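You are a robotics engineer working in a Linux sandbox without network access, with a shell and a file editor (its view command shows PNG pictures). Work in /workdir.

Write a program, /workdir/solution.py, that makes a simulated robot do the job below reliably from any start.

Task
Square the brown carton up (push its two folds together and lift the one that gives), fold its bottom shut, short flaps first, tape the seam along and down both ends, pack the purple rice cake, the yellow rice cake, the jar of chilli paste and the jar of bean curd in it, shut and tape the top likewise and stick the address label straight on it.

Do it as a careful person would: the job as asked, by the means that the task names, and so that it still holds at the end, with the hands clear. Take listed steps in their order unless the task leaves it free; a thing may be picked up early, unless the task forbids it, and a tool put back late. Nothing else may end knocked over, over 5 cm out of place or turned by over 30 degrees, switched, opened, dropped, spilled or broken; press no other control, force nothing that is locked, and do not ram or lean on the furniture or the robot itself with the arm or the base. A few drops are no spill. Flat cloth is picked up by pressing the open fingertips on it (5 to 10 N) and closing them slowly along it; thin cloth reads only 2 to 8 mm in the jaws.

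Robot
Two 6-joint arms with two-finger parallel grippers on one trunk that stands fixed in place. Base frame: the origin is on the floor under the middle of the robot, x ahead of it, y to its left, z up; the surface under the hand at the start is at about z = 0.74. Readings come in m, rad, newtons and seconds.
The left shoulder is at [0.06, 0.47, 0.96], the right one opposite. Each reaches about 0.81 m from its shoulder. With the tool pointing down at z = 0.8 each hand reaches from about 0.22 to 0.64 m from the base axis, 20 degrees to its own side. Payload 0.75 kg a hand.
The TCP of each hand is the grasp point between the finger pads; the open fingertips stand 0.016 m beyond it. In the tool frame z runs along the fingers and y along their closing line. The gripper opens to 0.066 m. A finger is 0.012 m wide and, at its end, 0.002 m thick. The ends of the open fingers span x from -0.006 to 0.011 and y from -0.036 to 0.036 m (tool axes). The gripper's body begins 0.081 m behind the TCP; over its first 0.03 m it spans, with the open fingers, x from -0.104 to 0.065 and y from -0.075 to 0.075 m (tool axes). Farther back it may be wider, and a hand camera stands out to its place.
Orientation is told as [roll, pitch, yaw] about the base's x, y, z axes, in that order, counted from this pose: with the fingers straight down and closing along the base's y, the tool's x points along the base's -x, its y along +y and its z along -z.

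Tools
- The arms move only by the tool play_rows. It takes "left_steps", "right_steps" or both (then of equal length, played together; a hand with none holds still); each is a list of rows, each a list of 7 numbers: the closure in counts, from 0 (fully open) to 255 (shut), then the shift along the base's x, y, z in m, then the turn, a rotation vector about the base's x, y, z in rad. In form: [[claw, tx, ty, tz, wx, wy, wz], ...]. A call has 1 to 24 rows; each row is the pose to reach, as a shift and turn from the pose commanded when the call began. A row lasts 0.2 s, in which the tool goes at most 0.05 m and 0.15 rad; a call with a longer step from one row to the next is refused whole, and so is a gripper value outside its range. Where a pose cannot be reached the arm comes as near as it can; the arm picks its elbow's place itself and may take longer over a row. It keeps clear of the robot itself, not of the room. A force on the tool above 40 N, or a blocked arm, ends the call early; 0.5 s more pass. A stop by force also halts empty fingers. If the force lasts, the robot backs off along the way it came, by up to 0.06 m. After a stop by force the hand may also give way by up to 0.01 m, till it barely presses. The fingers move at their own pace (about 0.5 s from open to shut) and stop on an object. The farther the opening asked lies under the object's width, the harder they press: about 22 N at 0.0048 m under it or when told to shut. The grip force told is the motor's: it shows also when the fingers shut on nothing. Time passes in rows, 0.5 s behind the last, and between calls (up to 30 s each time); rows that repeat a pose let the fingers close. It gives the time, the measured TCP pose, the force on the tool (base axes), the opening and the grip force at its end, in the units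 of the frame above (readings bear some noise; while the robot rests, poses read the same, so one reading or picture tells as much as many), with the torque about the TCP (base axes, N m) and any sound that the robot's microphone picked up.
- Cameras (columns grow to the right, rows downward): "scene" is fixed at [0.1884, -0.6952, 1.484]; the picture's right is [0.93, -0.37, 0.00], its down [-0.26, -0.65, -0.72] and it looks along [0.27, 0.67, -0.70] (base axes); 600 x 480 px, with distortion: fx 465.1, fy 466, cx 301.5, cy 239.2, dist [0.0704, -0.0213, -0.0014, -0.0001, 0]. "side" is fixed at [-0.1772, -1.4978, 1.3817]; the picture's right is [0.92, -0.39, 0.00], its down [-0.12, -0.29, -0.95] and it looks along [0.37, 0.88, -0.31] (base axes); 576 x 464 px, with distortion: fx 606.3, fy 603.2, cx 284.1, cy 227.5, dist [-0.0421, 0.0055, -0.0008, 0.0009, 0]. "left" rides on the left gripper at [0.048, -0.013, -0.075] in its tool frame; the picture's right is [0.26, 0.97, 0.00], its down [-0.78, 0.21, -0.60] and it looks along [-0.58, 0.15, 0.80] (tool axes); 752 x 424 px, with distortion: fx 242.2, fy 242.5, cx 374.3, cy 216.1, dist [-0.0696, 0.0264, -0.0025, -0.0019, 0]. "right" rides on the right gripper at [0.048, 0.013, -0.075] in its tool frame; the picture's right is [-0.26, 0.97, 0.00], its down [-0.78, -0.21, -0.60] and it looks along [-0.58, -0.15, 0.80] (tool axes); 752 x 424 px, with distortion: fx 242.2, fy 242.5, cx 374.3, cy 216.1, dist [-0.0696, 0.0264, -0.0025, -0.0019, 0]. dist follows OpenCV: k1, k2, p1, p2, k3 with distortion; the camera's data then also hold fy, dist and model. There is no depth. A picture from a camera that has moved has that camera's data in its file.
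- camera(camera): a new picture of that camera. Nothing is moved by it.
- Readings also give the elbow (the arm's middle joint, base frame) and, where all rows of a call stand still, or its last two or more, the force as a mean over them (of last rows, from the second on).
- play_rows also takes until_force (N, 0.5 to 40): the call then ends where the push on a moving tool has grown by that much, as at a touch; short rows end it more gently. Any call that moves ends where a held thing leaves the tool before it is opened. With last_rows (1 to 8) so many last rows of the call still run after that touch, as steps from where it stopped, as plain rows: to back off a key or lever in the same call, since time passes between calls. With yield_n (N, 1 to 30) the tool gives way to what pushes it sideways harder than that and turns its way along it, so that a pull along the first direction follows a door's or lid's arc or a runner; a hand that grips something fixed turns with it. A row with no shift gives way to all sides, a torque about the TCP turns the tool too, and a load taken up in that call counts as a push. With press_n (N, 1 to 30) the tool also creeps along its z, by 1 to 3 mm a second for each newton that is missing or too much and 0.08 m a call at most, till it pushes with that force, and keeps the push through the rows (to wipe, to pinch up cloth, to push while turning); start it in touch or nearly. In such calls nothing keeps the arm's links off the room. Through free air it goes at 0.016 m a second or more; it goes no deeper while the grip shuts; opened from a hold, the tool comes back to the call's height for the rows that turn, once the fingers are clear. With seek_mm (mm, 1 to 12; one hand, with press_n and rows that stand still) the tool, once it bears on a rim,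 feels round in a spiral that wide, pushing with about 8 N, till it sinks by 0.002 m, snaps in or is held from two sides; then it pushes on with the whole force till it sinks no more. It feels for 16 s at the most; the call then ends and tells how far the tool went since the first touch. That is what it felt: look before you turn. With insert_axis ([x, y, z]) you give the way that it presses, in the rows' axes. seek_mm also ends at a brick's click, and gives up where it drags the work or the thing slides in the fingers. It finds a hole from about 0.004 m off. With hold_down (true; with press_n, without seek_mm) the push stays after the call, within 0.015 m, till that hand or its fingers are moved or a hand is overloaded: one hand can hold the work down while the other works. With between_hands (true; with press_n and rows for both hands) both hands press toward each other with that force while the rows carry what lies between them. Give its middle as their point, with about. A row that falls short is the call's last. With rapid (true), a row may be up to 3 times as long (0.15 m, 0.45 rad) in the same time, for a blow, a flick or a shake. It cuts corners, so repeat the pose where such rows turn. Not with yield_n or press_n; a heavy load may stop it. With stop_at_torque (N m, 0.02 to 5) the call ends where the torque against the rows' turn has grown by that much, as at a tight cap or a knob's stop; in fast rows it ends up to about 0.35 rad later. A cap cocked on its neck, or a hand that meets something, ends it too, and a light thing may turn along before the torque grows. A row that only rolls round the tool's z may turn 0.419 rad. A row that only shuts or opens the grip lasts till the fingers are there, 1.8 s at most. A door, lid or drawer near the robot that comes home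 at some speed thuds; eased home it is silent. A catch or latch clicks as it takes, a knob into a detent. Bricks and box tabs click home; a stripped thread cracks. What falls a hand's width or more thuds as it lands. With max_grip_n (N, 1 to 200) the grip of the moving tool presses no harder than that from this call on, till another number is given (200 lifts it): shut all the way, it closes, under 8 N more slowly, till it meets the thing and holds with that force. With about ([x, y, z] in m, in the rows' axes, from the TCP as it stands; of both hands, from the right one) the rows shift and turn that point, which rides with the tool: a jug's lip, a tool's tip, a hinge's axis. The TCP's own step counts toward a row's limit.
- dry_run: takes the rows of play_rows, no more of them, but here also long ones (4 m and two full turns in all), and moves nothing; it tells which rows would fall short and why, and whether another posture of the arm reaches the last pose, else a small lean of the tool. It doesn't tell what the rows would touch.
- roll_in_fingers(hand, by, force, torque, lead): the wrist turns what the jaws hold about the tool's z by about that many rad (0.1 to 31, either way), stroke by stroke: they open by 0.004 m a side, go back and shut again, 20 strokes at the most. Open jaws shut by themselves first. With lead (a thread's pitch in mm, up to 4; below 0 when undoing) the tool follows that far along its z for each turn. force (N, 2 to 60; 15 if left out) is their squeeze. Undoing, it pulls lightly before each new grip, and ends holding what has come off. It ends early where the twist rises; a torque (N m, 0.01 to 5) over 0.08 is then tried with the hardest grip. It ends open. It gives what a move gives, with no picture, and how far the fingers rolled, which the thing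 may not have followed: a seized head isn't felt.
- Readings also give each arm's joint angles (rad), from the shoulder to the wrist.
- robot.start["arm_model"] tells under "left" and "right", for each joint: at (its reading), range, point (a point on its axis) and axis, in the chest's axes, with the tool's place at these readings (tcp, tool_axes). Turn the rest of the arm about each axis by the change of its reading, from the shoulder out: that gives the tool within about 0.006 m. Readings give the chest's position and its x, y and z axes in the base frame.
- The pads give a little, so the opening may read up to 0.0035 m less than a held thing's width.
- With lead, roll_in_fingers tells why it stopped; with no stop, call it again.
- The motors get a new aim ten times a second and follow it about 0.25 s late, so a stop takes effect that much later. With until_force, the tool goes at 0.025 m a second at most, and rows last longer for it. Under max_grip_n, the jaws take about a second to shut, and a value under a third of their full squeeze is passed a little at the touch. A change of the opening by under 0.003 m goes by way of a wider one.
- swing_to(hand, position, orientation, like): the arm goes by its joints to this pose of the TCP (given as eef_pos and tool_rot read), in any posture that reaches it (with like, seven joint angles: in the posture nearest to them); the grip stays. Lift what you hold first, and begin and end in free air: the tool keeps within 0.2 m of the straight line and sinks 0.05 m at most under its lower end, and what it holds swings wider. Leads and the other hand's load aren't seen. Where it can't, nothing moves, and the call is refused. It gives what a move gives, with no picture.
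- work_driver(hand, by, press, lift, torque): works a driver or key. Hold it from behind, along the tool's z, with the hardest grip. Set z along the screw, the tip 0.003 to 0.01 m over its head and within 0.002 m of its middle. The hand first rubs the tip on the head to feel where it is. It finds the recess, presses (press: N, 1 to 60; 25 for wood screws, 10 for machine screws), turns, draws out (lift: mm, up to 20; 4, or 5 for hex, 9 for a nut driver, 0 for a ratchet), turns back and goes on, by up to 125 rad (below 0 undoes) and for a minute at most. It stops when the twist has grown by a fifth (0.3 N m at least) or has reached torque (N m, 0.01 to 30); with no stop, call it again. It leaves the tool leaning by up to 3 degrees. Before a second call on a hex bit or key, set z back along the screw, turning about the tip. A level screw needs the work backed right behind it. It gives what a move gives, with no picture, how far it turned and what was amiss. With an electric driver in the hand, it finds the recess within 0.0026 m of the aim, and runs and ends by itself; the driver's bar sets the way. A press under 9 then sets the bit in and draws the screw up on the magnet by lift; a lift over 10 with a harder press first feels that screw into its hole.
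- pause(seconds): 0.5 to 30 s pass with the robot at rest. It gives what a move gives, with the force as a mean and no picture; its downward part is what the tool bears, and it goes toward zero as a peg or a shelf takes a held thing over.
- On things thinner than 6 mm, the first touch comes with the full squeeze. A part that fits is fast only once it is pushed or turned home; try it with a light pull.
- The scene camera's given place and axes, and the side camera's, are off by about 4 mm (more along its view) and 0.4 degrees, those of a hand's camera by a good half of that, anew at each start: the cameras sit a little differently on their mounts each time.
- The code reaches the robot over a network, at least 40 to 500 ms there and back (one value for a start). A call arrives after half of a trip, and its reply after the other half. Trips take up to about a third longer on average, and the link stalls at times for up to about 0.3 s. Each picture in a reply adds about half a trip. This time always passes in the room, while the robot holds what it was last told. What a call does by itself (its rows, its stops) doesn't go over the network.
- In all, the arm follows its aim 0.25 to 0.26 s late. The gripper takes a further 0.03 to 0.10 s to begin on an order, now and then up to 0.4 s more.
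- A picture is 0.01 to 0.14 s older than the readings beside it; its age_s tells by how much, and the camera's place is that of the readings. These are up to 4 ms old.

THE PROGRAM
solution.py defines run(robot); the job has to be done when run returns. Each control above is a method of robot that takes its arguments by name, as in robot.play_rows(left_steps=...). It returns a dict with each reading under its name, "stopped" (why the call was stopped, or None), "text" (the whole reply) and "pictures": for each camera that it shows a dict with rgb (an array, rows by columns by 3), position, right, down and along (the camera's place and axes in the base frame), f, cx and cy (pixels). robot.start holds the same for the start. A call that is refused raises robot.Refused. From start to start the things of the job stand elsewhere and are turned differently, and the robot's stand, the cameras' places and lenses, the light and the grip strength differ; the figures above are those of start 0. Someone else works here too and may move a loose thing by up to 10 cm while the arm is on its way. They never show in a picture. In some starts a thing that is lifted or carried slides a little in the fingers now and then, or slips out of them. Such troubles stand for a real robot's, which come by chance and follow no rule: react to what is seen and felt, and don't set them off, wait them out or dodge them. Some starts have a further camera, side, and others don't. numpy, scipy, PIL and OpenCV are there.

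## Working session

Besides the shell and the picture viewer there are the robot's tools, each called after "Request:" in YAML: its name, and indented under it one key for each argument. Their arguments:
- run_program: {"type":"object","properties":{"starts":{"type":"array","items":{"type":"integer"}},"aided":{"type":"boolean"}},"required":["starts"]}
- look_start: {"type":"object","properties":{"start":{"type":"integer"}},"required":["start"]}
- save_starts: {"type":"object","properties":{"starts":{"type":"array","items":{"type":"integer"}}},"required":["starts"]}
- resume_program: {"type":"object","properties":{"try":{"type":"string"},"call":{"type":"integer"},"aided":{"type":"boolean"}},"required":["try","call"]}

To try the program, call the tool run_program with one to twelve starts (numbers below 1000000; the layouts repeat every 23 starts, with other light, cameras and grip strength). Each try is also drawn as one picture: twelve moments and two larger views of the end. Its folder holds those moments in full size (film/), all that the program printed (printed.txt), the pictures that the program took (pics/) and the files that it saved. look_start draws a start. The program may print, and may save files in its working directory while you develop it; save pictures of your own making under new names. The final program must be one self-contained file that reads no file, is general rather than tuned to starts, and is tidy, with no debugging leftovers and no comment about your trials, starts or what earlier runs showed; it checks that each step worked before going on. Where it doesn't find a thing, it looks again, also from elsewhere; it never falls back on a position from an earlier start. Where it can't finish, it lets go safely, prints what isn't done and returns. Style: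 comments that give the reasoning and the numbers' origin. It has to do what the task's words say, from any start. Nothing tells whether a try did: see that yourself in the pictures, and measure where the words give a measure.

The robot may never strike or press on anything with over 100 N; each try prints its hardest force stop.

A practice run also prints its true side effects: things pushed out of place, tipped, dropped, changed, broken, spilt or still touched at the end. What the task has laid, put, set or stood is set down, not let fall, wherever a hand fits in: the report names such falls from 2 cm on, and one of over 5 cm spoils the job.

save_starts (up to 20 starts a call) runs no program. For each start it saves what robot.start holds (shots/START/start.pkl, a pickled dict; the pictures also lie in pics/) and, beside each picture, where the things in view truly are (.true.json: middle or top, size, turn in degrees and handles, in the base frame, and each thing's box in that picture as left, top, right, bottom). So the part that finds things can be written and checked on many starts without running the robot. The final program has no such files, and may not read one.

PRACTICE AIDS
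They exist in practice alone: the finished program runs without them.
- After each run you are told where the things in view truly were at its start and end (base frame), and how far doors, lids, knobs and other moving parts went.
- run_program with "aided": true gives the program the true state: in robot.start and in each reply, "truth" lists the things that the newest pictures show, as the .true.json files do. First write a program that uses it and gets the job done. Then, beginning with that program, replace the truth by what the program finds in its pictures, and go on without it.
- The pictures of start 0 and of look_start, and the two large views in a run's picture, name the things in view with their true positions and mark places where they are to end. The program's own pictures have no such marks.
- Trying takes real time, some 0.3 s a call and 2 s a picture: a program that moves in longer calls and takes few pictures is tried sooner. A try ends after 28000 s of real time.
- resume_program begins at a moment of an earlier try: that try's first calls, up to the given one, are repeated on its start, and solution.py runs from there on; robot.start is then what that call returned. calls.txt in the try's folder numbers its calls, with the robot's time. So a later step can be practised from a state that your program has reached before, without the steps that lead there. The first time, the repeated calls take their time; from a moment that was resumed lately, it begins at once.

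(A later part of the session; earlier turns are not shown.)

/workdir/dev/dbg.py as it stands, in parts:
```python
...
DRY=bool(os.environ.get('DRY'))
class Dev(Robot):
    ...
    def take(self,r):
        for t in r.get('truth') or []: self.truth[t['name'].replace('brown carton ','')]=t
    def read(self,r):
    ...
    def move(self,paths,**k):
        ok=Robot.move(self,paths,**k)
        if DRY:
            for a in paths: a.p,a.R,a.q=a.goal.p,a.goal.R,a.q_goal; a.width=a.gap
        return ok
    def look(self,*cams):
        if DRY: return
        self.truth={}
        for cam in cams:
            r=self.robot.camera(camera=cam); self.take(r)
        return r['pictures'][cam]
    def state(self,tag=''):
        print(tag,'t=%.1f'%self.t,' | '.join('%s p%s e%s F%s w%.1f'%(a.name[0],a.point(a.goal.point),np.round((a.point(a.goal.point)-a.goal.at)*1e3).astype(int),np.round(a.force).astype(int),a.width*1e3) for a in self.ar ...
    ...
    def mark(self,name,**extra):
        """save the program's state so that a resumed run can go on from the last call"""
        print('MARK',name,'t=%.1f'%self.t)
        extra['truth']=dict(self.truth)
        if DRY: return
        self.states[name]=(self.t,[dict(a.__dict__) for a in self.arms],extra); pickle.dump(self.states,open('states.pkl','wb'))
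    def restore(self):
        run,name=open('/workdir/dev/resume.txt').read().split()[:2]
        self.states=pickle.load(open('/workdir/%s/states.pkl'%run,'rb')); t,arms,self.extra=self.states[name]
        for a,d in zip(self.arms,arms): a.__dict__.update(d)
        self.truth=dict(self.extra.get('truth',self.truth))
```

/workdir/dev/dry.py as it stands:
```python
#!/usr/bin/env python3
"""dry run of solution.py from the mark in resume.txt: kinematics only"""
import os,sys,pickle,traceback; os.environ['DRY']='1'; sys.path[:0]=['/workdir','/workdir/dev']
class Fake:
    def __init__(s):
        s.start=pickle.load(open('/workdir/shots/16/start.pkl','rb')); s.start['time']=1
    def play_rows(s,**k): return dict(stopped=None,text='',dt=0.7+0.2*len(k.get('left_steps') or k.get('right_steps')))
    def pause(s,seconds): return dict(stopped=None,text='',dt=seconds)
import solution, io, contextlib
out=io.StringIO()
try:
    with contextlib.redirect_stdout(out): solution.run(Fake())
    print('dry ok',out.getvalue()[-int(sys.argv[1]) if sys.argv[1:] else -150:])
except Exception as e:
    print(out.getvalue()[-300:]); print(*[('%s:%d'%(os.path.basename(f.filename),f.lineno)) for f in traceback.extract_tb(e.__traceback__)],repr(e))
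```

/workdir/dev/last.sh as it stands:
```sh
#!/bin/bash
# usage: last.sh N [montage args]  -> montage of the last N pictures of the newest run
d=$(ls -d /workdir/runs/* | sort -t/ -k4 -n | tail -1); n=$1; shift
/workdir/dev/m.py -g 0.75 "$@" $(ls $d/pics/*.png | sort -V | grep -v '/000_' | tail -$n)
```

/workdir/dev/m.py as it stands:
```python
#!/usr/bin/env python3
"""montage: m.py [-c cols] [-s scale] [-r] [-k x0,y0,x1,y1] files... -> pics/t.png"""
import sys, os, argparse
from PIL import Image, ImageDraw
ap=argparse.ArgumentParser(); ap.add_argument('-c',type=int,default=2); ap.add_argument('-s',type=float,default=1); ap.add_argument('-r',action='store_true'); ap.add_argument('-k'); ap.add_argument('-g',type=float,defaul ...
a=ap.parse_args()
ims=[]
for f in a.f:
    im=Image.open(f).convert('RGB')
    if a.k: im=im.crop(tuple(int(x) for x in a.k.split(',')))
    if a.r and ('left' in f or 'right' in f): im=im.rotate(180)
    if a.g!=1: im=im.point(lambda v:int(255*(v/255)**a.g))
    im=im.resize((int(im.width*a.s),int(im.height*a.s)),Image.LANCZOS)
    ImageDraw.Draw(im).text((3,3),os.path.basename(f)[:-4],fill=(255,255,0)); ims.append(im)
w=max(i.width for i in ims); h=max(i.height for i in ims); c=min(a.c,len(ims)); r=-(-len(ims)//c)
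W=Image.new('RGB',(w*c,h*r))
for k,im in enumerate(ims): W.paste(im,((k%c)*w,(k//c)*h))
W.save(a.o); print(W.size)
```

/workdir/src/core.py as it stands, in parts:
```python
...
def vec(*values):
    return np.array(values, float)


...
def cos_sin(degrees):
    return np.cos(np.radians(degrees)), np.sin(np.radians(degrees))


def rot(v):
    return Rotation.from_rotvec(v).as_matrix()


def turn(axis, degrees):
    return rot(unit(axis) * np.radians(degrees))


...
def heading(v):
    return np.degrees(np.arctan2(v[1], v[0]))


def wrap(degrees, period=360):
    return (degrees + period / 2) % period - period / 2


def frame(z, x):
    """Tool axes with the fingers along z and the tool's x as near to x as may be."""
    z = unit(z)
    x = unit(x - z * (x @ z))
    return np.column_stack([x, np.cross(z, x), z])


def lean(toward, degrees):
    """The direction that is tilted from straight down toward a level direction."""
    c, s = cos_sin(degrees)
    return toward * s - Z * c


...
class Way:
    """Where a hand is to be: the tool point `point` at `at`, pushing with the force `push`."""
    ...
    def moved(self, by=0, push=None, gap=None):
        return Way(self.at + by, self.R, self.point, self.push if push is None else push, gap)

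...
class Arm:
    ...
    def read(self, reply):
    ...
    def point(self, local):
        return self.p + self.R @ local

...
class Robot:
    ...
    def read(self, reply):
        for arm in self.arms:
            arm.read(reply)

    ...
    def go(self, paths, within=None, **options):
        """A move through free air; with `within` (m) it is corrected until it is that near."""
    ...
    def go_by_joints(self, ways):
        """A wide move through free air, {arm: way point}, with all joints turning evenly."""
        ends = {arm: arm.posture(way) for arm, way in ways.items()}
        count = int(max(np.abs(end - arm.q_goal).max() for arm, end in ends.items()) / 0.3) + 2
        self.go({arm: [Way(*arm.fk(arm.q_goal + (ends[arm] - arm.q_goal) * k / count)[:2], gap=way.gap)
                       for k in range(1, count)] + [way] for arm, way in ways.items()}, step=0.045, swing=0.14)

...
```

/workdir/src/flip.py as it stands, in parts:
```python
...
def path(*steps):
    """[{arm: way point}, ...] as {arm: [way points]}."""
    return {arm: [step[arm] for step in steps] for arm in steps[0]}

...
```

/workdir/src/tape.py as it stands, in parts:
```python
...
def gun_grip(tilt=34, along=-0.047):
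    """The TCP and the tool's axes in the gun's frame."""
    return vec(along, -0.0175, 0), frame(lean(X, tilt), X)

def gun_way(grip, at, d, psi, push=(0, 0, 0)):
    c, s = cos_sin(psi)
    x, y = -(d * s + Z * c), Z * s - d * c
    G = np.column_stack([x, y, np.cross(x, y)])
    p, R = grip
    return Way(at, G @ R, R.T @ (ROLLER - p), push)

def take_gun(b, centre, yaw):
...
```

View /workdir/pics/t.png

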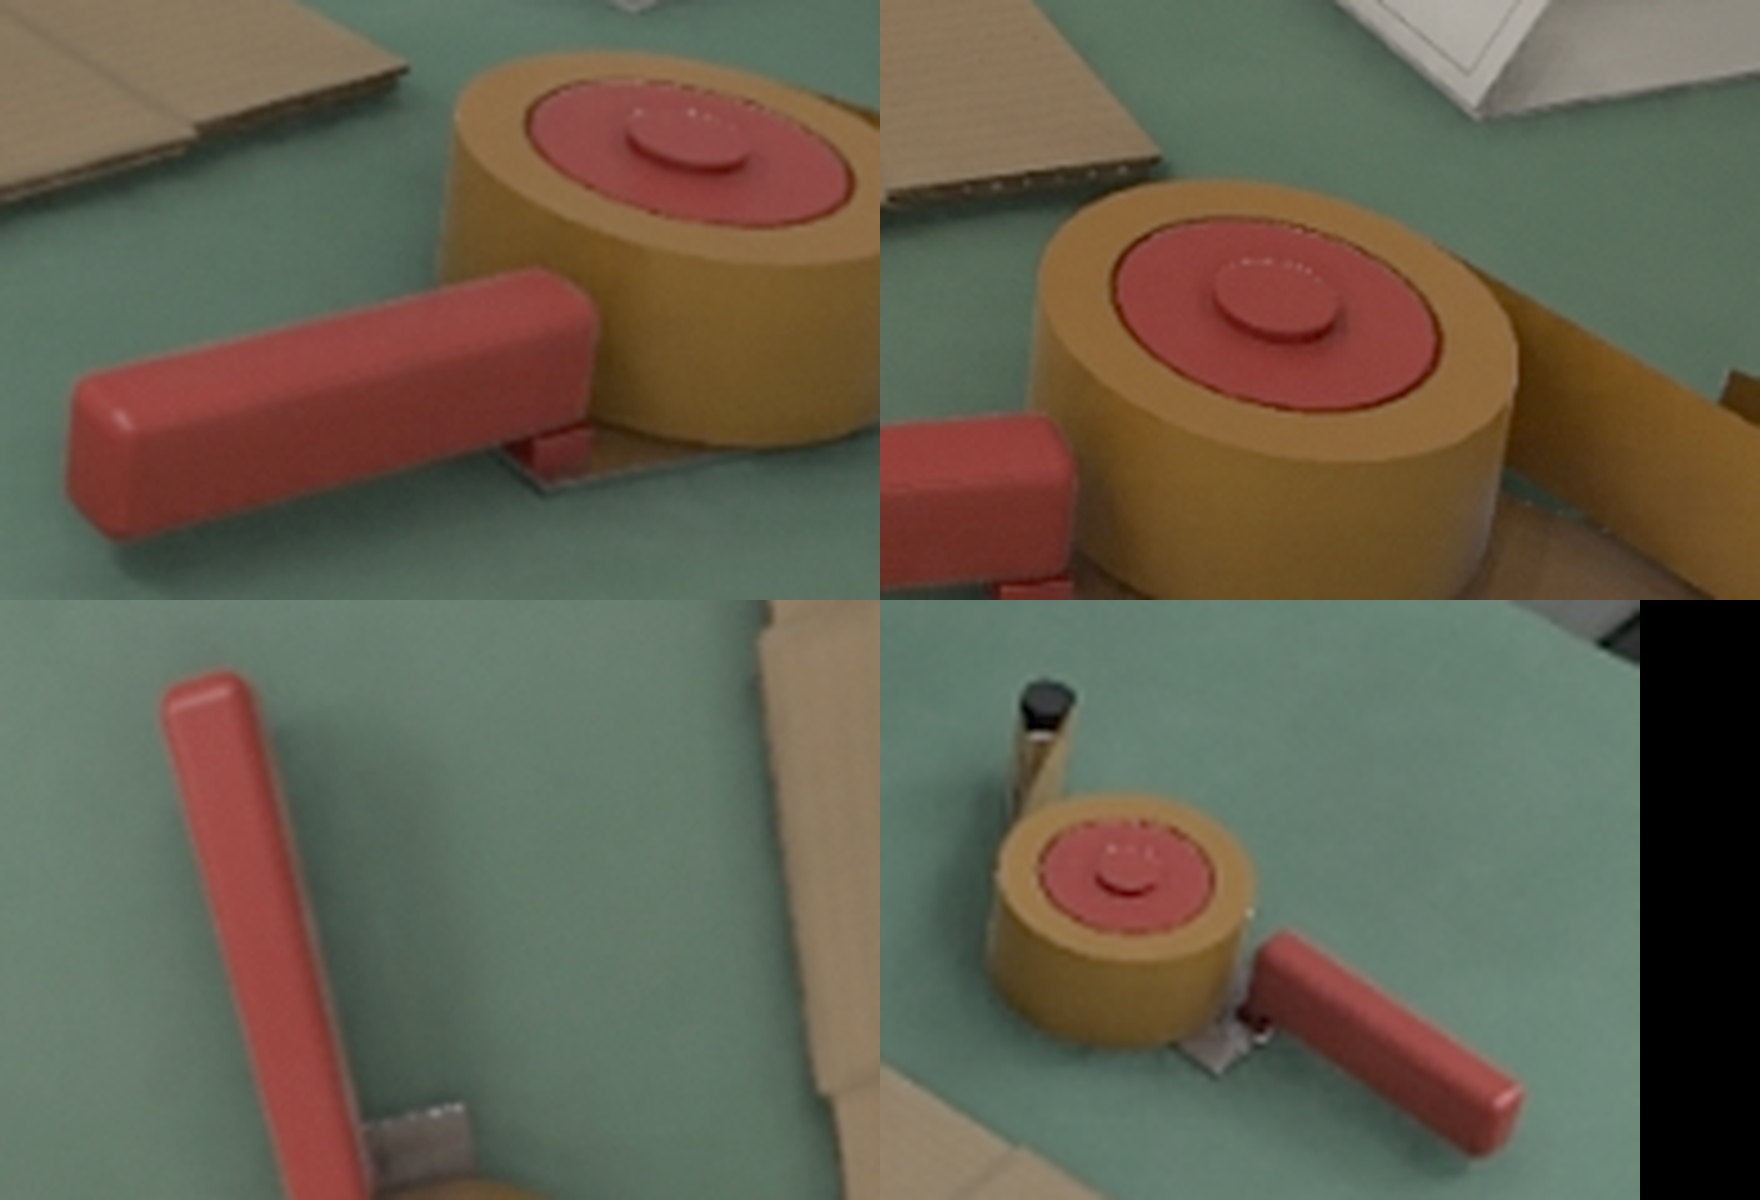

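```bash
cd /workdir && cat >> dev/dbg.py <<'E'
def true_gun(b,grip0):
    """the gun's true pose and the grip that it implies, from the truth"""
    if DRY: return grip0
    g=b.truth['red tape gun']; c=vec(*g['centre']); h=vec(*g['handles'][0])-c; a=b.right
    def pose(x): return rot(x[:3])@a.R@grip0[1].T@rot(Y*x[3])
    def f(x):
        G=pose(x)
        return np.r_[(G@vec(-0.093,-0.0175,0)-h)/0.0006,(np.degrees(np.arccos(G[2,2]))-g['tilt'])/0.4,wrap(heading(G[:,0])-g['yaw'])*np.hypot(*G[:2,0])/0.4,x[:3]/0.04,x[3]/0.5]
    r=least_squares(f,np.zeros(4)); G=pose(r.x); p,R=G.T@(a.p-c),G.T@a.R
    print('gun: err',np.degrees(r.x).round(1),'p',p,'phi %.0f'%np.degrees(np.arctan2(R[0,2],-R[2,2])),'roller',c+G@vec(0.1415,-0.0505,0),'cost %.1f'%r.cost)
    return p,R
E
cat > solution.py <<'E'
import sys; sys.path.insert(0,'/workdir/dev')
from dbg import *
from tape import *
def run(robot):
    b=Dev(robot); L,Rr=b.arms
    def where():
        b.look('side'); c=b.truth['brown carton']; u=turn(Z,c['yaw'])@X
        return vec(*c['centre'])+np.cross(Z,u)*WIDTH/2+Z*0.0555,u
    def rep(tag):
        b.look('side'); t=b.truth; print(tag,'t%.0f'%b.t,[t[k].get('now') for k in ('front bottom flap','back bottom flap') if k in t],[(t[k]['centre'],t[k]['yaw'],t[k]['tilt']) for k in ('brown carton',) if k in t],[(k,v) for k,v in t.items() if 'tape' in k and 'gun' not in k]); b.state('   ')
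        return true_gun(b,grip)
    top,u=where(); v=np.cross(Z,u); robot.pause(seconds=3)
    b.go({a:[a.goal.moved(Z*0.02,push=Z*0), a.goal.moved(Z*0.06+v*a.side*0.03,push=Z*0), a.goal.moved(Z*0.07+v*a.side*0.1,push=Z*0)] for a in b.arms})
    grip=take_gun(b,vec(0.424,-0.427,0.769),10); grip=gun_grip(52)
    top,u=where(); v=np.cross(Z,u); d=-u
    def W(x,z,psi,Fd=0,Fz=0): return gun_way(grip,top+d*x+Z*z,d,psi,d*Fd-Z*Fz)
    def hold(h,F): return Way(top+d*0.08+Z*(h+0.002),frame(lean(-d,36),Z),vec(0.008,0,0.016),-Z*F,gap=0.066)
    b.go_by_joints({L:hold(0.08,0).moved(v*0.05),Rr:W(-0.18,-0.03,0).moved(-v*0.12)}); b.go({L:hold(0.06,0)},within=0.002)
    b.move({L:[hold(0.03,5),hold(0.003,10)]},step=0.01)
    b.go({Rr:[W(-0.17,-0.04,0),W(-0.16,-0.05,-20)]},within=0.002); grip=rep('near')
    b.go({Rr:W(-0.15,-0.05,-20)},within=0.002); grip=rep('near'); print(top)
    b.mark('ready',top=top,u=u,grip=grip)
    b.move({Rr:[W(-0.138,-0.05,-20),W(-0.136,-0.05,-20,6)]},step=0.005,hold=3); rep('touch')
    b.move({Rr:W(-0.136,-0.005,-10,6)},step=0.01); rep('up')
    b.move({Rr:[W(-0.124-0.012*cos_sin(a)[0],0.001+0.012*cos_sin(a)[1],-10+a/3,5*cos_sin(a)[0],8*cos_sin(a)[1]) for a in (0,30,60,90)]},step=0.01); rep('corner')
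    b.move({Rr:W(-0.06,0.013,30,2,10)},step=0.012); rep('quarter')
    b.go({L:[hold(0.05,0),hold(0.08,0).moved(v*0.2)]})
    b.mark('half',top=top,u=u,grip=grip)
    b.move({Rr:[W(-0.05,0.013,55,1,12),W(0.0,0.013,55,1,12)]},step=0.012); rep('half')
    b.move({Rr:[W(0.06,0.013,60,1,12)]},step=0.012); rep('more'); b.look('scene')
E
dev/dry.py
```

```text
dry ok 53, -0.159, 0.881], -30.0, 90)] []
    t=55.9 l p[0.426 0.128 1.018] e[0 0 0] F[ 3 -3  7] w66.0 | r p[ 0.344 -0.055  0.95 ] e[0 0 0] F[-1 -3 17] w0.0
```

Request:
resume_program:
  try: "041_start16"
  call: 111
  aided: true

```text
start 16: the program ran to its end; ended at 237 s after 43 calls; force stops 0; side effects: pc gun is still touched; picture: runs/045_start16/film.png
truly, at the start (base frame, m): brown carton middle [0.41, -0.015, 0.742], turned -90.0 degrees; purple rice cake middle [0.335, 0.185, 0.758], turned -87.0 degrees; brown carton inside top [0.36, -0.015, 0.828], turned -90.0 degrees; yellow rice cake middle [0.302, 0.298, 0.758], turned -35.0 degrees; jar of chilli paste middle [0.42, 0.278, 0.769], turned 174.0 degrees; jar of bean curd middle [0.616, 0.156, 0.769], turned 180.0 degrees; address label middle [0.515, 0.285, 0.815], turned -90.0 degrees; brown carton left bottom flap middle [0.315, 0.02, 0.749], turned to 0.0 degrees (shut 90.0, open 0.0); brown carton front bottom flap middle [0.311, -0.015, 0.742], turned to 0.0 degrees (shut 90.0, open 0.0); brown carton left wall middle [0.41, 0.02, 0.749], turned to 2.0 degrees (shut 90.0, open 0.0); brown carton back bottom flap middle [0.311, -0.185, 0.752], turned to 0.0 degrees (shut 90.0, open 0.0); brown carton back wall middle [0.41, -0.185, 0.752], turned to 178.0 degrees (shut 90.0, open 0.0); brown carton left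 top flap middle [0.505, 0.02, 0.749], turned to 0.0 degrees (shut 90.0, open 0.0); brown carton front top flap middle [0.509, -0.015, 0.742], turned to 0.0 degrees (shut 90.0, open 0.0); brown carton right bottom flap middle [0.315, -0.22, 0.745], turned to -0.0 degrees (shut 90.0, open 0.0); brown carton right wall middle [0.41, -0.22, 0.745], turned to 2.0 degrees (shut 90.0, open 0.0)
truly, at the end (base frame, m): brown carton middle [0.346, -0.164, 0.881], turned -31.0 degrees; purple rice cake middle [0.335, 0.185, 0.758], turned -87.0 degrees; brown carton inside top [0.391, -0.089, 0.931], turned -31.0 degrees; yellow rice cake middle [0.302, 0.298, 0.758], turned -35.0 degrees; jar of chilli paste middle [0.42, 0.278, 0.769], turned 174.0 degrees; jar of bean curd middle [0.616, 0.156, 0.769], turned 180.0 degrees; address label middle [0.515, 0.285, 0.815], turned -90.0 degrees; red tape gun middle [0.246, 0.002, 1.059], turned -30.0 degrees; brown carton left bottom flap middle [0.325, -0.052, 0.933], turned to 90.2 degrees (shut 90.0, open 0.0); brown carton left wall middle [0.289, -0.028, 0.881], turned to 87.7 degrees (shut 90.0, open 0.0); brown carton back bottom flap middle [0.419, -0.055, 0.937], turned to 90.2 degrees (shut 90.0, open 0.0); brown carton back wall middle [0.441, -0.018, 0.881], turned to 92.3 degrees (shut 90.0, open 0.0); brown carton front bottom flap middle [0.368, -0.126, 0.937], turned to 90.3 degrees (shut 90.0, open 0.0); brown carton right bottom flap middle [0.462, -0.13, 0.932], turned to 92.0 degrees (shut 90.0, open 0.0); brown carton left top flap middle [0.289, -0.028, 0.787], turned to 0.0 degrees (shut 90.0, open 0.0); label feeder middle [0.541, 0.285, 0.777], turned -90.0 degrees
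truly, parts that move: brown carton left bottom flap turns from 90 (shut) to 0 (open) degrees: 0 at the start, 0 to 90.2 on the way, 90.2 at the end; brown carton front bottom flap turns from 90 (shut) to 0 (open) degrees: 0 at the start, 0 to 90.3 on the way, 90.3 at the end; brown carton left wall turns from 90 (shut) to 0 (open) degrees: 2 at the start, 2 to 87.7 on the way, 87.7 at the end; brown carton back bottom flap turns from 90 (shut) to 0 (open) degrees: 0 at the start, 0 to 90.3 on the way, 90.2 at the end; brown carton back wall turns from 90 (shut) to 0 (open) degrees: 178 at the start, 92.3 to 178 on the way, 92.3 at the end; brown carton left top flap turns from 90 (shut) to 0 (open) degrees: 0 at the start, 0 to 0 on the way, 0 at the end; brown carton front top flap turns from 90 (shut) to 0 (open) degrees: 0 at the start, -3.4 to 0 on the way, -0.5 at the end; brown carton right bottom flap turns from 90 (shut) to 0 (open) degrees: -0 at the start, -0 to 92.1 on the way, 92 at the end
9.3 | r p[ 0.382 -0.456  0.813] e[ 1 -3 -1] F[ 1 -1 -5] w21.7
[ -1.   6. 150. 150.  12.  21.]
near t214 [90.3, 90.3] [([0.346, -0.165, 0.881], -31.0, 90)] []
    t=214.0 l p[ 0.32  -0.048  0.945] e[-3 -1  3] F[ 0  0 15] w64.7 | r p[ 0.528 -0.169  0.884] e[-1  1 -2] F[ 8  2 -3] w21.7
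gun: err [-0.6  0.4 -1.9 -1.2] p [-0.058 -0.018 -0.   ] phi 51 roller [ 0.524 -0.17   0.874] cost 0.7
near t218 [90.3, 90.3] [([0.346, -0.165, 0.881], -31.0, 90)] []
    t=217.7 l p[ 0.32  -0.048  0.945] e[-3 -1  3] F[ 0  1 16] w64.7 | r p[ 0.517 -0.165  0.884] e[-3  0 -3] F[-7 -1 -6] w21.7
gun: err [-0.4  0.  -1.   0.1] p [-0.058 -0.019 -0.   ] phi 51 roller [ 0.518 -0.165  0.883] cost 1.5
[ 0.392 -0.088  0.936]
MARK ready t=217.7
touch t220 [90.3, 90.3] [([0.346, -0.165, 0.881], -31.0, 90)] []
    t=220.0 l p[ 0.32  -0.048  0.945] e[-3 -1  3] F[-2  2 15] w64.7 | r p[ 0.503 -0.157  0.878] e[-6  1 -9] F[12 -1 -3] w21.9
gun: err [-1.6 -2.4 -0.3  0.2] p [-0.059 -0.018 -0.001] phi 51 roller [ 0.51  -0.161  0.872] cost 1.1
up t222 [90.3, 90.3] [([0.346, -0.165, 0.881], -31.0, 90)] []
    t=222.1 l p[ 0.32  -0.048  0.945] e[-3 -1  3] F[-2  1 15] w64.7 | r p[ 0.498 -0.155  0.916] e[-11   3 -15] F[ 6 -3 -6] w22.3
gun: err [-2.3 -3.8  0.5  0.3] p [-0.058 -0.017 -0.001] phi 51 roller [ 0.509 -0.163  0.912] cost 2.6
corner t226 [90.3, 90.3] [([0.346, -0.165, 0.881], -31.0, 90)] []
    t=225.8 l p[ 0.32  -0.048  0.945] e[-3 -1  3] F[-2  1 14] w64.7 | r p[ 0.495 -0.162  0.922] e[ -3 -10 -27] F[ 6  2 -2] w22.3
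gun: err [-2.6 -3.2  1.6  1.1] p [-0.053 -0.016 -0.002] phi 52 roller [ 0.505 -0.166  0.929] cost 2.1
quarter t228 [90.3, 90.3] [([0.346, -0.165, 0.881], -31.0, 90)] []
    t=228.3 l p[ 0.32  -0.048  0.945] e[-3 -1  3] F[-1  0 14] w64.7 | r p[ 0.433 -0.115  0.937] e[-10   4 -12] F[2 1 6] w22.6
gun: err [-3.5 -4.8  0.9  1.8] p [-0.051 -0.016 -0.001] phi 52 roller [ 0.447 -0.117  0.95 ] cost 3.7
MARK half t=231.0
half t234 [90.3, 90.3] [([0.346, -0.164, 0.881], -31.0, 90)] []
    t=234.4 l p[0.424 0.128 1.019] e[-2  4  0] F[ 0 -2  0] w65.5 | r p[ 0.382 -0.087  0.929] e[-10   1 -21] F[ 0 -3  4] w22.6
gun: err [-3.1 -4.8  0.   2.9] p [-0.046 -0.018  0.001] phi 54 roller [ 0.391 -0.079  0.949] cost 3.5
more t236 [90.3, 90.3] [([0.346, -0.164, 0.881], -31.0, 90)] []
    t=236.5 l p[0.424 0.129 1.019] e[-2  4  0] F[ 1 -2  1] w65.5 | r p[ 0.33  -0.057  0.928] e[-11   0 -21] F[ 1 -4  3] w22.4
gun: err [-3.1 -4.7  0.1  3. ] p [-0.046 -0.019  0.001] phi 54 roller [ 0.336 -0.048  0.95 ] cost 3.5
```

```bash
cd /workdir && dev/last.sh 8 -c 4 -k 130,60,450,330 -s 1.4
```

```text
(1792, 756)
```

View /workdir/pics/t.png

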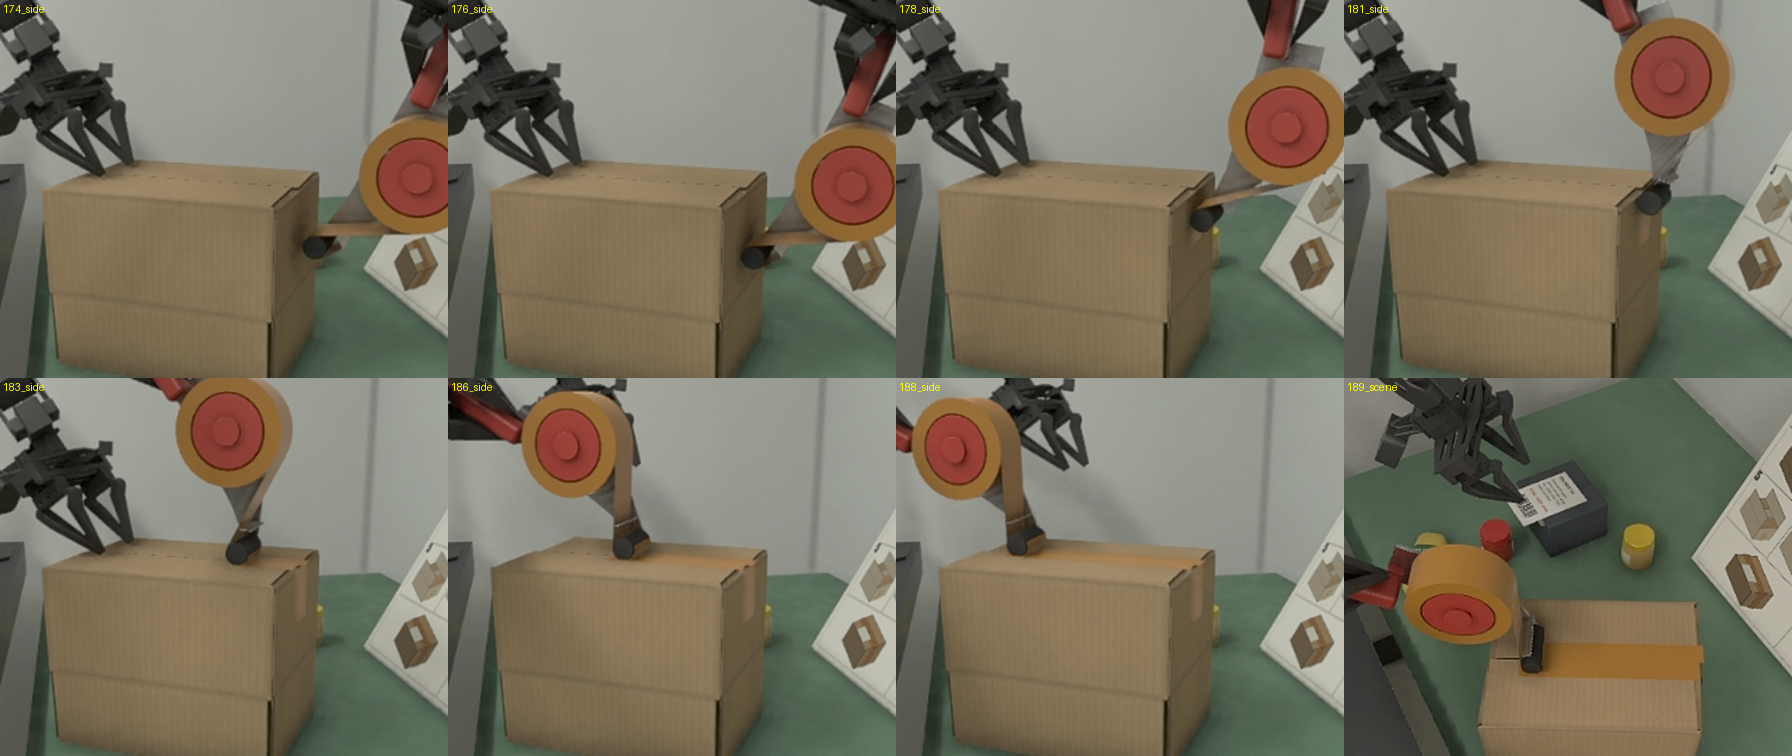

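```bash
cd /workdir; d=runs/045_start16/pics; python3 - <<'E'
from PIL import Image
d='runs/045_start16/pics/'
L=[('178_side',(300,160,400,260)),('181_side',(300,160,400,260)),('183_side',(280,140,380,240)),('186_side',(230,130,380,280)),('189_scene',(240,220,440,420)),('188_side',(180,130,280,230))]
W=Image.new('RGB',(1650,1100))
for k,(n,c) in enumerate(L): W.paste(Image.open(d+n+'.png').crop(c).resize((550,550),Image.LANCZOS).point(lambda v:int(255*(v/255)**0.75)),((k%3)*550,(k//3)*550))
W.save('pics/t.png')
E
```

```text
(no output)
```

View /workdir/pics/t.png

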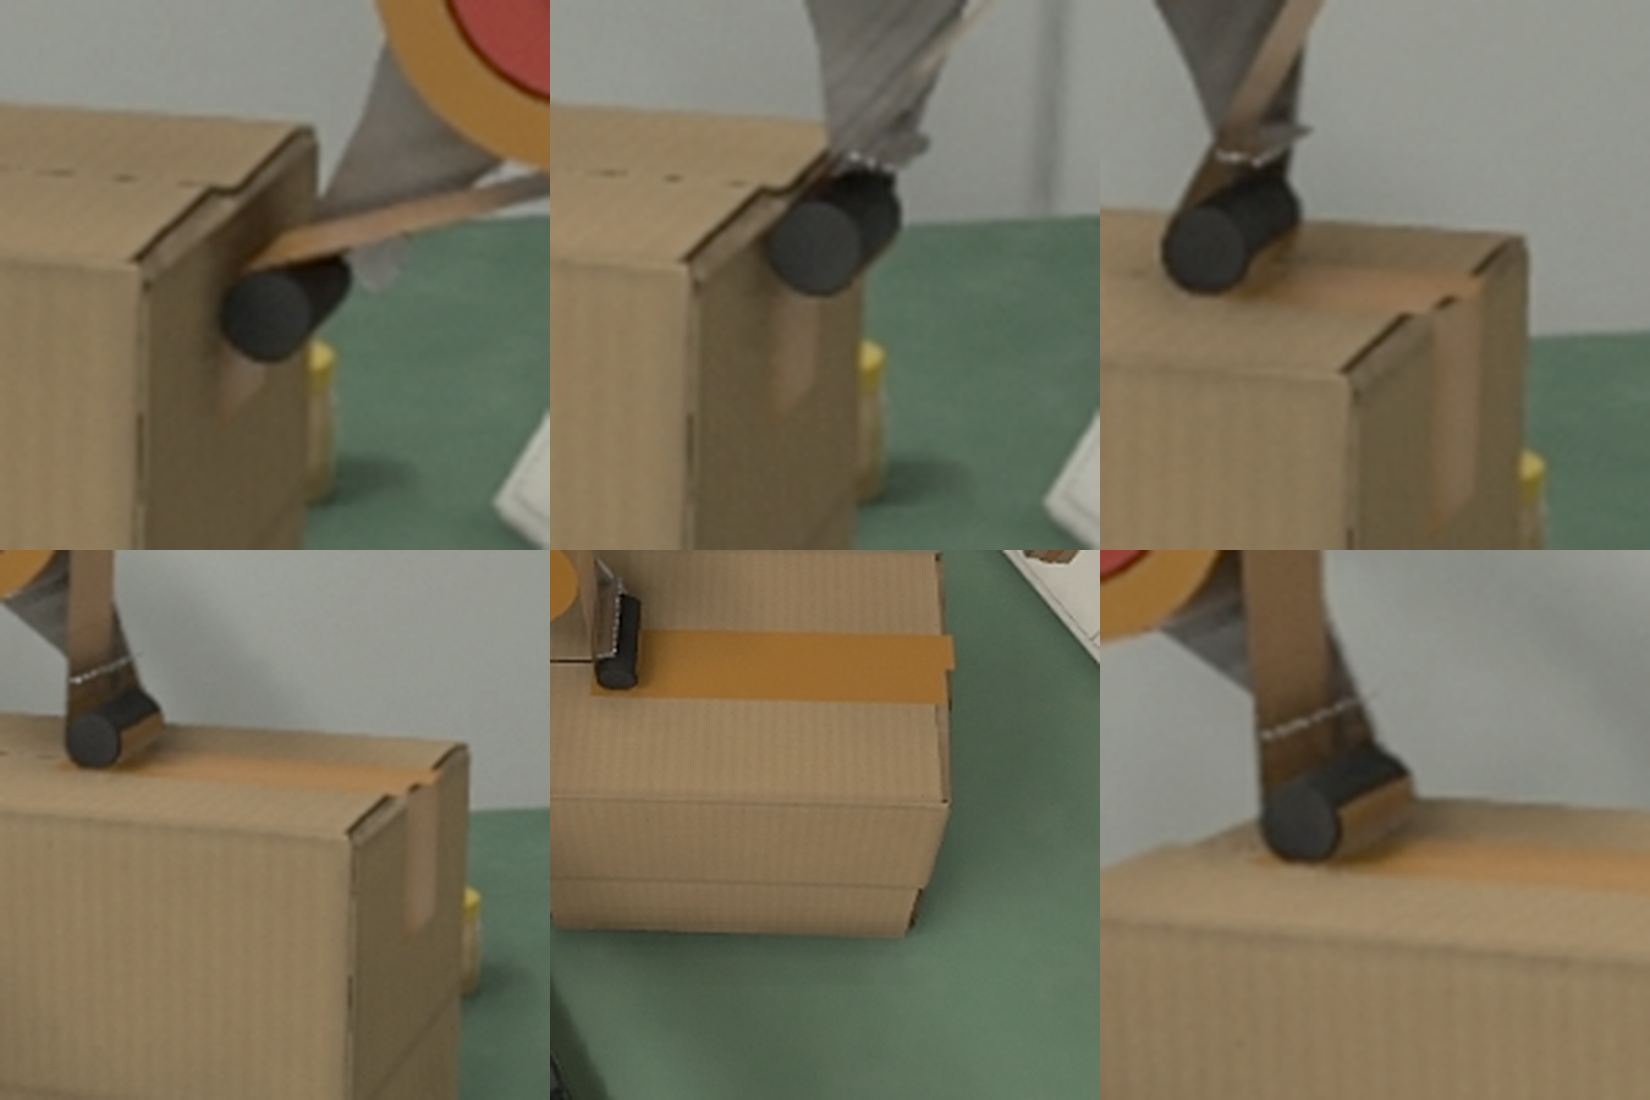

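```bash
cd /workdir && python3 - <<'E'
s=open('solution.py').read()
i=s.index("    b.move({Rr:[W(-0.138")
s=s[:i]+'''    b.move({Rr:[W(-0.138,-0.05,-20),W(-0.136,-0.05,-20,6)]},step=0.005,hold=1)
    b.move({Rr:[W(-0.136,0.0,-10,4),W(-0.133,0.015,0,3)]},step=0.01); rep('up')
    b.move({Rr:[W(-0.12,0.02,10,2,2),W(-0.11,0.013,15,2,8)]},step=0.01); rep('corner')
    b.move({Rr:W(-0.04,0.013,30,2,8)},step=0.012)
    def side(h,F,x=-0.04): return Way(top+d*x+v*0.06+Z*(h+0.002),frame(lean(-v,30),Z),vec(0.008,0,0.016),-Z*F,gap=0.066)
    b.go({L:[hold(0.05,0),hold(0.08,0).moved(v*0.15)]})
    b.move({Rr:[W(0.06,0.013,50,1,8)]},step=0.012); g=rep('more')
    b.go({L:[side(0.06,0).moved(v*0.05),side(0.02,0)]}); b.move({L:side(0,12)},step=0.01)
    b.move({Rr:[W(0.12,0.013,60,1,7)]},step=0.012); rep('edge')
    b.mark('edge',top=top,u=u,grip=grip)
    b.move({Rr:[W(0.124+0.012*cos_sin(a)[1],0.001+0.012*cos_sin(a)[0],60,-5*cos_sin(a)[1],6*cos_sin(a)[0]) for a in (30,60,90)]},step=0.01); rep('round')
    b.move({Rr:W(0.136,-0.05,60,-5,1)},step=0.01); rep('down')
    for psi in (45,35,25):
        b.move({Rr:W(0.136,-0.05,psi,-5,0)},step=0.01); rep(psi)
    b.move({Rr:[W(0.17,-0.05,25),W(0.18,0.05,25)]},step=0.01); rep('away'); b.look('scene','left')
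'''
s=s.replace("b.look('side'); t=b.truth; print(tag","b.look('side'); t=b.truth; print(tag").replace("[t[k].get('now') for k in ('front bottom flap','back bottom flap') if k in t],","").replace(",[(k,v) for k,v in t.items() if 'tape' in k and 'gun' not in k]","")
open('solution.py','w').write(s)
E
dev/dry.py
```

```text
0.881], -30.0, 90)]
    t=45.1 l p[ 0.326 -0.045  0.942] e[0 0 0] F[ 3 -3  7] w66.0 | r p[ 0.491 -0.14   0.949] e[0 0 0] F[-1 -3 17] w0.0
more t54 [([0.353, -0.159, 0.881], -30.0, 90)]
    t=53.8 l p[0.401 0.085 1.018] e[0 0 0] F[ 3 -3  7] w66.0 | r p[ 0.344 -0.055  0.95 ] e[0 0 0] F[-1 -3 17] w0.0

dry.py:12 solution.py:30 core.py:273 dbg.py:23 core.py:234 core.py:203 Failed('the left hand cannot reach [0.406 0.078 1.023]')
```

```bash
cd /workdir && sed -i 's/b.go({L:\[side(0.06,0).moved(v\*0.05),side(0.02,0)\]})/b.go_by_joints({L:side(0.06,0).moved(v*0.05)}); b.go({L:side(0.02,0)})/' solution.py && dev/dry.py
```

```text
0.881], -30.0, 90)]
    t=45.1 l p[ 0.326 -0.045  0.942] e[0 0 0] F[ 3 -3  7] w66.0 | r p[ 0.491 -0.14   0.949] e[0 0 0] F[-1 -3 17] w0.0
more t54 [([0.353, -0.159, 0.881], -30.0, 90)]
    t=53.8 l p[0.401 0.085 1.018] e[0 0 0] F[ 3 -3  7] w66.0 | r p[ 0.344 -0.055  0.95 ] e[0 0 0] F[-1 -3 17] w0.0

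dry.py:12 solution.py:30 core.py:299 core.py:179 Failed('the left hand cannot reach [0.493 0.003 1.008]')
```

```bash
cd /workdir && sed -i 's/x=-0.04): return Way(top+d\*x+v\*0.06+Z\*(h+0.002),frame(lean(-v,30),Z)/x=-0.02): return Way(top+d*x+v*0.055+Z*(h+0.002),frame(lean(unit(-v-d*0.6),36),Z)/' solution.py && dev/dry.py
```

```text
dry ok 0.353, -0.159, 0.881], -30.0, 90)]
    t=82.8 l p[ 0.44  -0.048  0.939] e[0 0 0] F[ 3 -3  7] w66.0 | r p[0.24  0.005 0.986] e[0 0 0] F[-1 -3 17] w0.0
```

Request:
resume_program:
  try: "041_start16"
  call: 111
  aided: true

```text
start 16: the program ran to its end; ended at 263 s after 60 calls; force stops 0; side effects: pc carton back bottom is still touched; pc gun is still touched; picture: runs/046_start16/film.png
truly, at the start (base frame, m): brown carton middle [0.41, -0.015, 0.742], turned -90.0 degrees; purple rice cake middle [0.335, 0.185, 0.758], turned -87.0 degrees; brown carton inside top [0.36, -0.015, 0.828], turned -90.0 degrees; yellow rice cake middle [0.302, 0.298, 0.758], turned -35.0 degrees; jar of chilli paste middle [0.42, 0.278, 0.769], turned 174.0 degrees; jar of bean curd middle [0.616, 0.156, 0.769], turned 180.0 degrees; address label middle [0.515, 0.285, 0.815], turned -90.0 degrees; brown carton left bottom flap middle [0.315, 0.02, 0.749], turned to 0.0 degrees (shut 90.0, open 0.0); brown carton front bottom flap middle [0.311, -0.015, 0.742], turned to 0.0 degrees (shut 90.0, open 0.0); brown carton left wall middle [0.41, 0.02, 0.749], turned to 2.0 degrees (shut 90.0, open 0.0); brown carton back bottom flap middle [0.311, -0.185, 0.752], turned to 0.0 degrees (shut 90.0, open 0.0); brown carton back wall middle [0.41, -0.185, 0.752], turned to 178.0 degrees (shut 90.0, open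 0.0); brown carton left top flap middle [0.505, 0.02, 0.749], turned to 0.0 degrees (shut 90.0, open 0.0); brown carton front top flap middle [0.509, -0.015, 0.742], turned to 0.0 degrees (shut 90.0, open 0.0); brown carton right bottom flap middle [0.315, -0.22, 0.745], turned to -0.0 degrees (shut 90.0, open 0.0); brown carton right wall middle [0.41, -0.22, 0.745], turned to 2.0 degrees (shut 90.0, open 0.0)
truly, at the end (base frame, m): brown carton middle [0.346, -0.164, 0.881], turned -31.0 degrees; purple rice cake middle [0.335, 0.185, 0.758], turned -87.0 degrees; brown carton inside top [0.39, -0.089, 0.931], turned -31.0 degrees; yellow rice cake middle [0.302, 0.298, 0.758], turned -35.0 degrees; jar of chilli paste middle [0.42, 0.278, 0.769], turned 174.0 degrees; jar of bean curd middle [0.616, 0.156, 0.769], turned 180.0 degrees; address label middle [0.515, 0.285, 0.815], turned -90.0 degrees; brown carton back bottom flap middle [0.418, -0.055, 0.937], turned to 90.2 degrees (shut 90.0, open 0.0); brown carton back wall middle [0.44, -0.018, 0.881], turned to 92.2 degrees (shut 90.0, open 0.0); red tape gun middle [0.225, 0.017, 1.136], turned -26.0 degrees; brown carton right bottom flap middle [0.462, -0.129, 0.932], turned to 92.0 degrees (shut 90.0, open 0.0); brown carton left bottom flap middle [0.325, -0.052, 0.933], turned to 90.0 degrees (shut 90.0, open 0.0); brown carton front bottom flap middle [0.368, -0.126, 0.937], turned to 90.2 degrees (shut 90.0, open 0.0); brown carton right wall middle [0.498, -0.153, 0.881], turned to 87.8 degrees (shut 90.0, open 0.0); brown carton left wall middle [0.289, -0.028, 0.881], turned to 87.8 degrees (shut 90.0, open 0.0); brown carton right top flap middle [0.498, -0.153, 0.786], turned to 0.0 degrees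 (shut 90.0, open 0.0)
truly, parts that move: brown carton left bottom flap turns from 90 (shut) to 0 (open) degrees: 0 at the start, 0 to 90.2 on the way, 90 at the end; brown carton front bottom flap turns from 90 (shut) to 0 (open) degrees: 0 at the start, 0 to 90.3 on the way, 90.2 at the end; brown carton left wall turns from 90 (shut) to 0 (open) degrees: 2 at the start, 2 to 87.8 on the way, 87.8 at the end; brown carton back bottom flap turns from 90 (shut) to 0 (open) degrees: 0 at the start, 0 to 90.3 on the way, 90.2 at the end; brown carton back wall turns from 90 (shut) to 0 (open) degrees: 178 at the start, 92.2 to 178 on the way, 92.2 at the end; brown carton left top flap turns from 90 (shut) to 0 (open) degrees: 0 at the start, 0 to 0 on the way, 0 at the end; brown carton front top flap turns from 90 (shut) to 0 (open) degrees: 0 at the start, -3.4 to 0 on the way, -0.6 at the end; brown carton right bottom flap turns from 90 (shut) to 0 (open) degrees: -0 at the start, -0 to 92.1 on the way, 92 at the end
.943] cost 2.6
corner t225 [([0.347, -0.162, 0.881], -31.0, 90)]
    t=225.3 l p[ 0.322 -0.045  0.945] e[-1  2  3] F[ 1 -2 15] w64.4 | r p[ 0.479 -0.139  0.947] e[-7  6 -2] F[2 2 7] w21.4
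gun: err [-1.3 -1.4  1.6  0.8] p [-0.055 -0.017 -0.001] phi 52 roller [ 0.483 -0.141  0.95 ] cost 3.1
more t234 [([0.347, -0.162, 0.881], -31.0, 90)]
    t=234.2 l p[0.4   0.085 1.018] e[ 0  4 -1] F[ 2 -1  0] w65.7 | r p[ 0.333 -0.055  0.938] e[ -7   2 -11] F[ 1 -3  0] w21.4
gun: err [-1.9 -1.2  0.9  3. ] p [-0.047 -0.018  0.   ] phi 54 roller [ 0.336 -0.045  0.95 ] cost 1.7
edge t251 [([0.346, -0.163, 0.881], -31.0, 90)]
    t=250.9 l p[ 0.435 -0.047  0.941] e[-3  4  2] F[-1  2 18] w65.2 | r p[ 0.278 -0.026  0.927] e[-11   0 -22] F[ 1 -4 -5] w21.4
gun: err [-1.1 -0.5  0.4  3.5] p [-0.046 -0.019 -0.   ] phi 55 roller [ 0.278 -0.012  0.937] cost 0.5
MARK edge t=250.9
round t252 [([0.346, -0.163, 0.881], -31.0, 90)]
    t=252.4 l p[ 0.435 -0.047  0.941] e[-3  4  2] F[-2  2 17] w65.1 | r p[ 0.29  -0.028  0.938] e[ 15 -10   0] F[ 0  1 -2] w21.4
gun: err [-0.8 -0.1  0.4  3.3] p [-0.046 -0.02  -0.001] phi 54 roller [ 0.287 -0.015  0.946] cost 0.5
down t254 [([0.346, -0.164, 0.881], -31.0, 90)]
    t=254.4 l p[ 0.435 -0.047  0.941] e[-3  4  2] F[-1  2 17] w65.1 | r p[ 0.285 -0.026  0.887] e[ 9 -8  0] F[-2  0 -3] w21.4
gun: err [-0.8  0.3  0.5  3.7] p [-0.045 -0.019 -0.   ] phi 55 roller [ 0.282 -0.01   0.894] cost 0.5
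45 t256 [([0.346, -0.164, 0.881], -31.0, 90)]
    t=256.3 l p[ 0.435 -0.047  0.941] e[-3  4  2] F[-1  2 18] w65.1 | r p[ 0.287 -0.023  0.884] e[12 -5 -2] F[-4  6 -3] w21.9
gun: err [-0.6  1.2  1.1  3.4] p [-0.047 -0.018 -0.   ] phi 54 roller [ 0.284 -0.009  0.89 ] cost 0.7
35 t258 [([0.346, -0.164, 0.881], -31.0, 90)]
    t=257.8 l p[ 0.435 -0.047  0.941] e[-2  4  2] F[ 0  1 16] w65.1 | r p[ 0.284 -0.022  0.885] e[ 8 -3 -1] F[-4  7 -1] w21.9
gun: err [-0.1  2.5  1.9  2.9] p [-0.049 -0.017 -0.   ] phi 54 roller [ 0.277 -0.007  0.889] cost 1.4
25 t259 [([0.346, -0.164, 0.881], -31.0, 90)]
    t=259.3 l p[ 0.435 -0.047  0.941] e[-2  4  2] F[-1  1 16] w65.1 | r p[ 0.282 -0.017  0.887] e[7 1 1] F[-5  7 -1] w22.3
gun: err [0.4 1.8 1.3 2.7] p [-0.051 -0.017 -0.   ] phi 54 roller [ 0.277 -0.004  0.891] cost 0.7
away t263 [([0.346, -0.164, 0.881], -31.0, 90)]
    t=263.1 l p[ 0.435 -0.047  0.941] e[-3  4  2] F[-1  2 16] w65.1 | r p[0.239 0.005 0.982] e[ 1  0 -5] F[ 0 -6 -7] w22.3
gun: err [0.9 2.1 0.9 2.8] p [-0.051 -0.018 -0.001] phi 54 roller [0.234 0.018 0.986] cost 0.6
```

```bash
cd /workdir && dev/last.sh 10 -c 4 -k 60,60,380,330 -s 1.4
```

```text
(1792, 1134)
```

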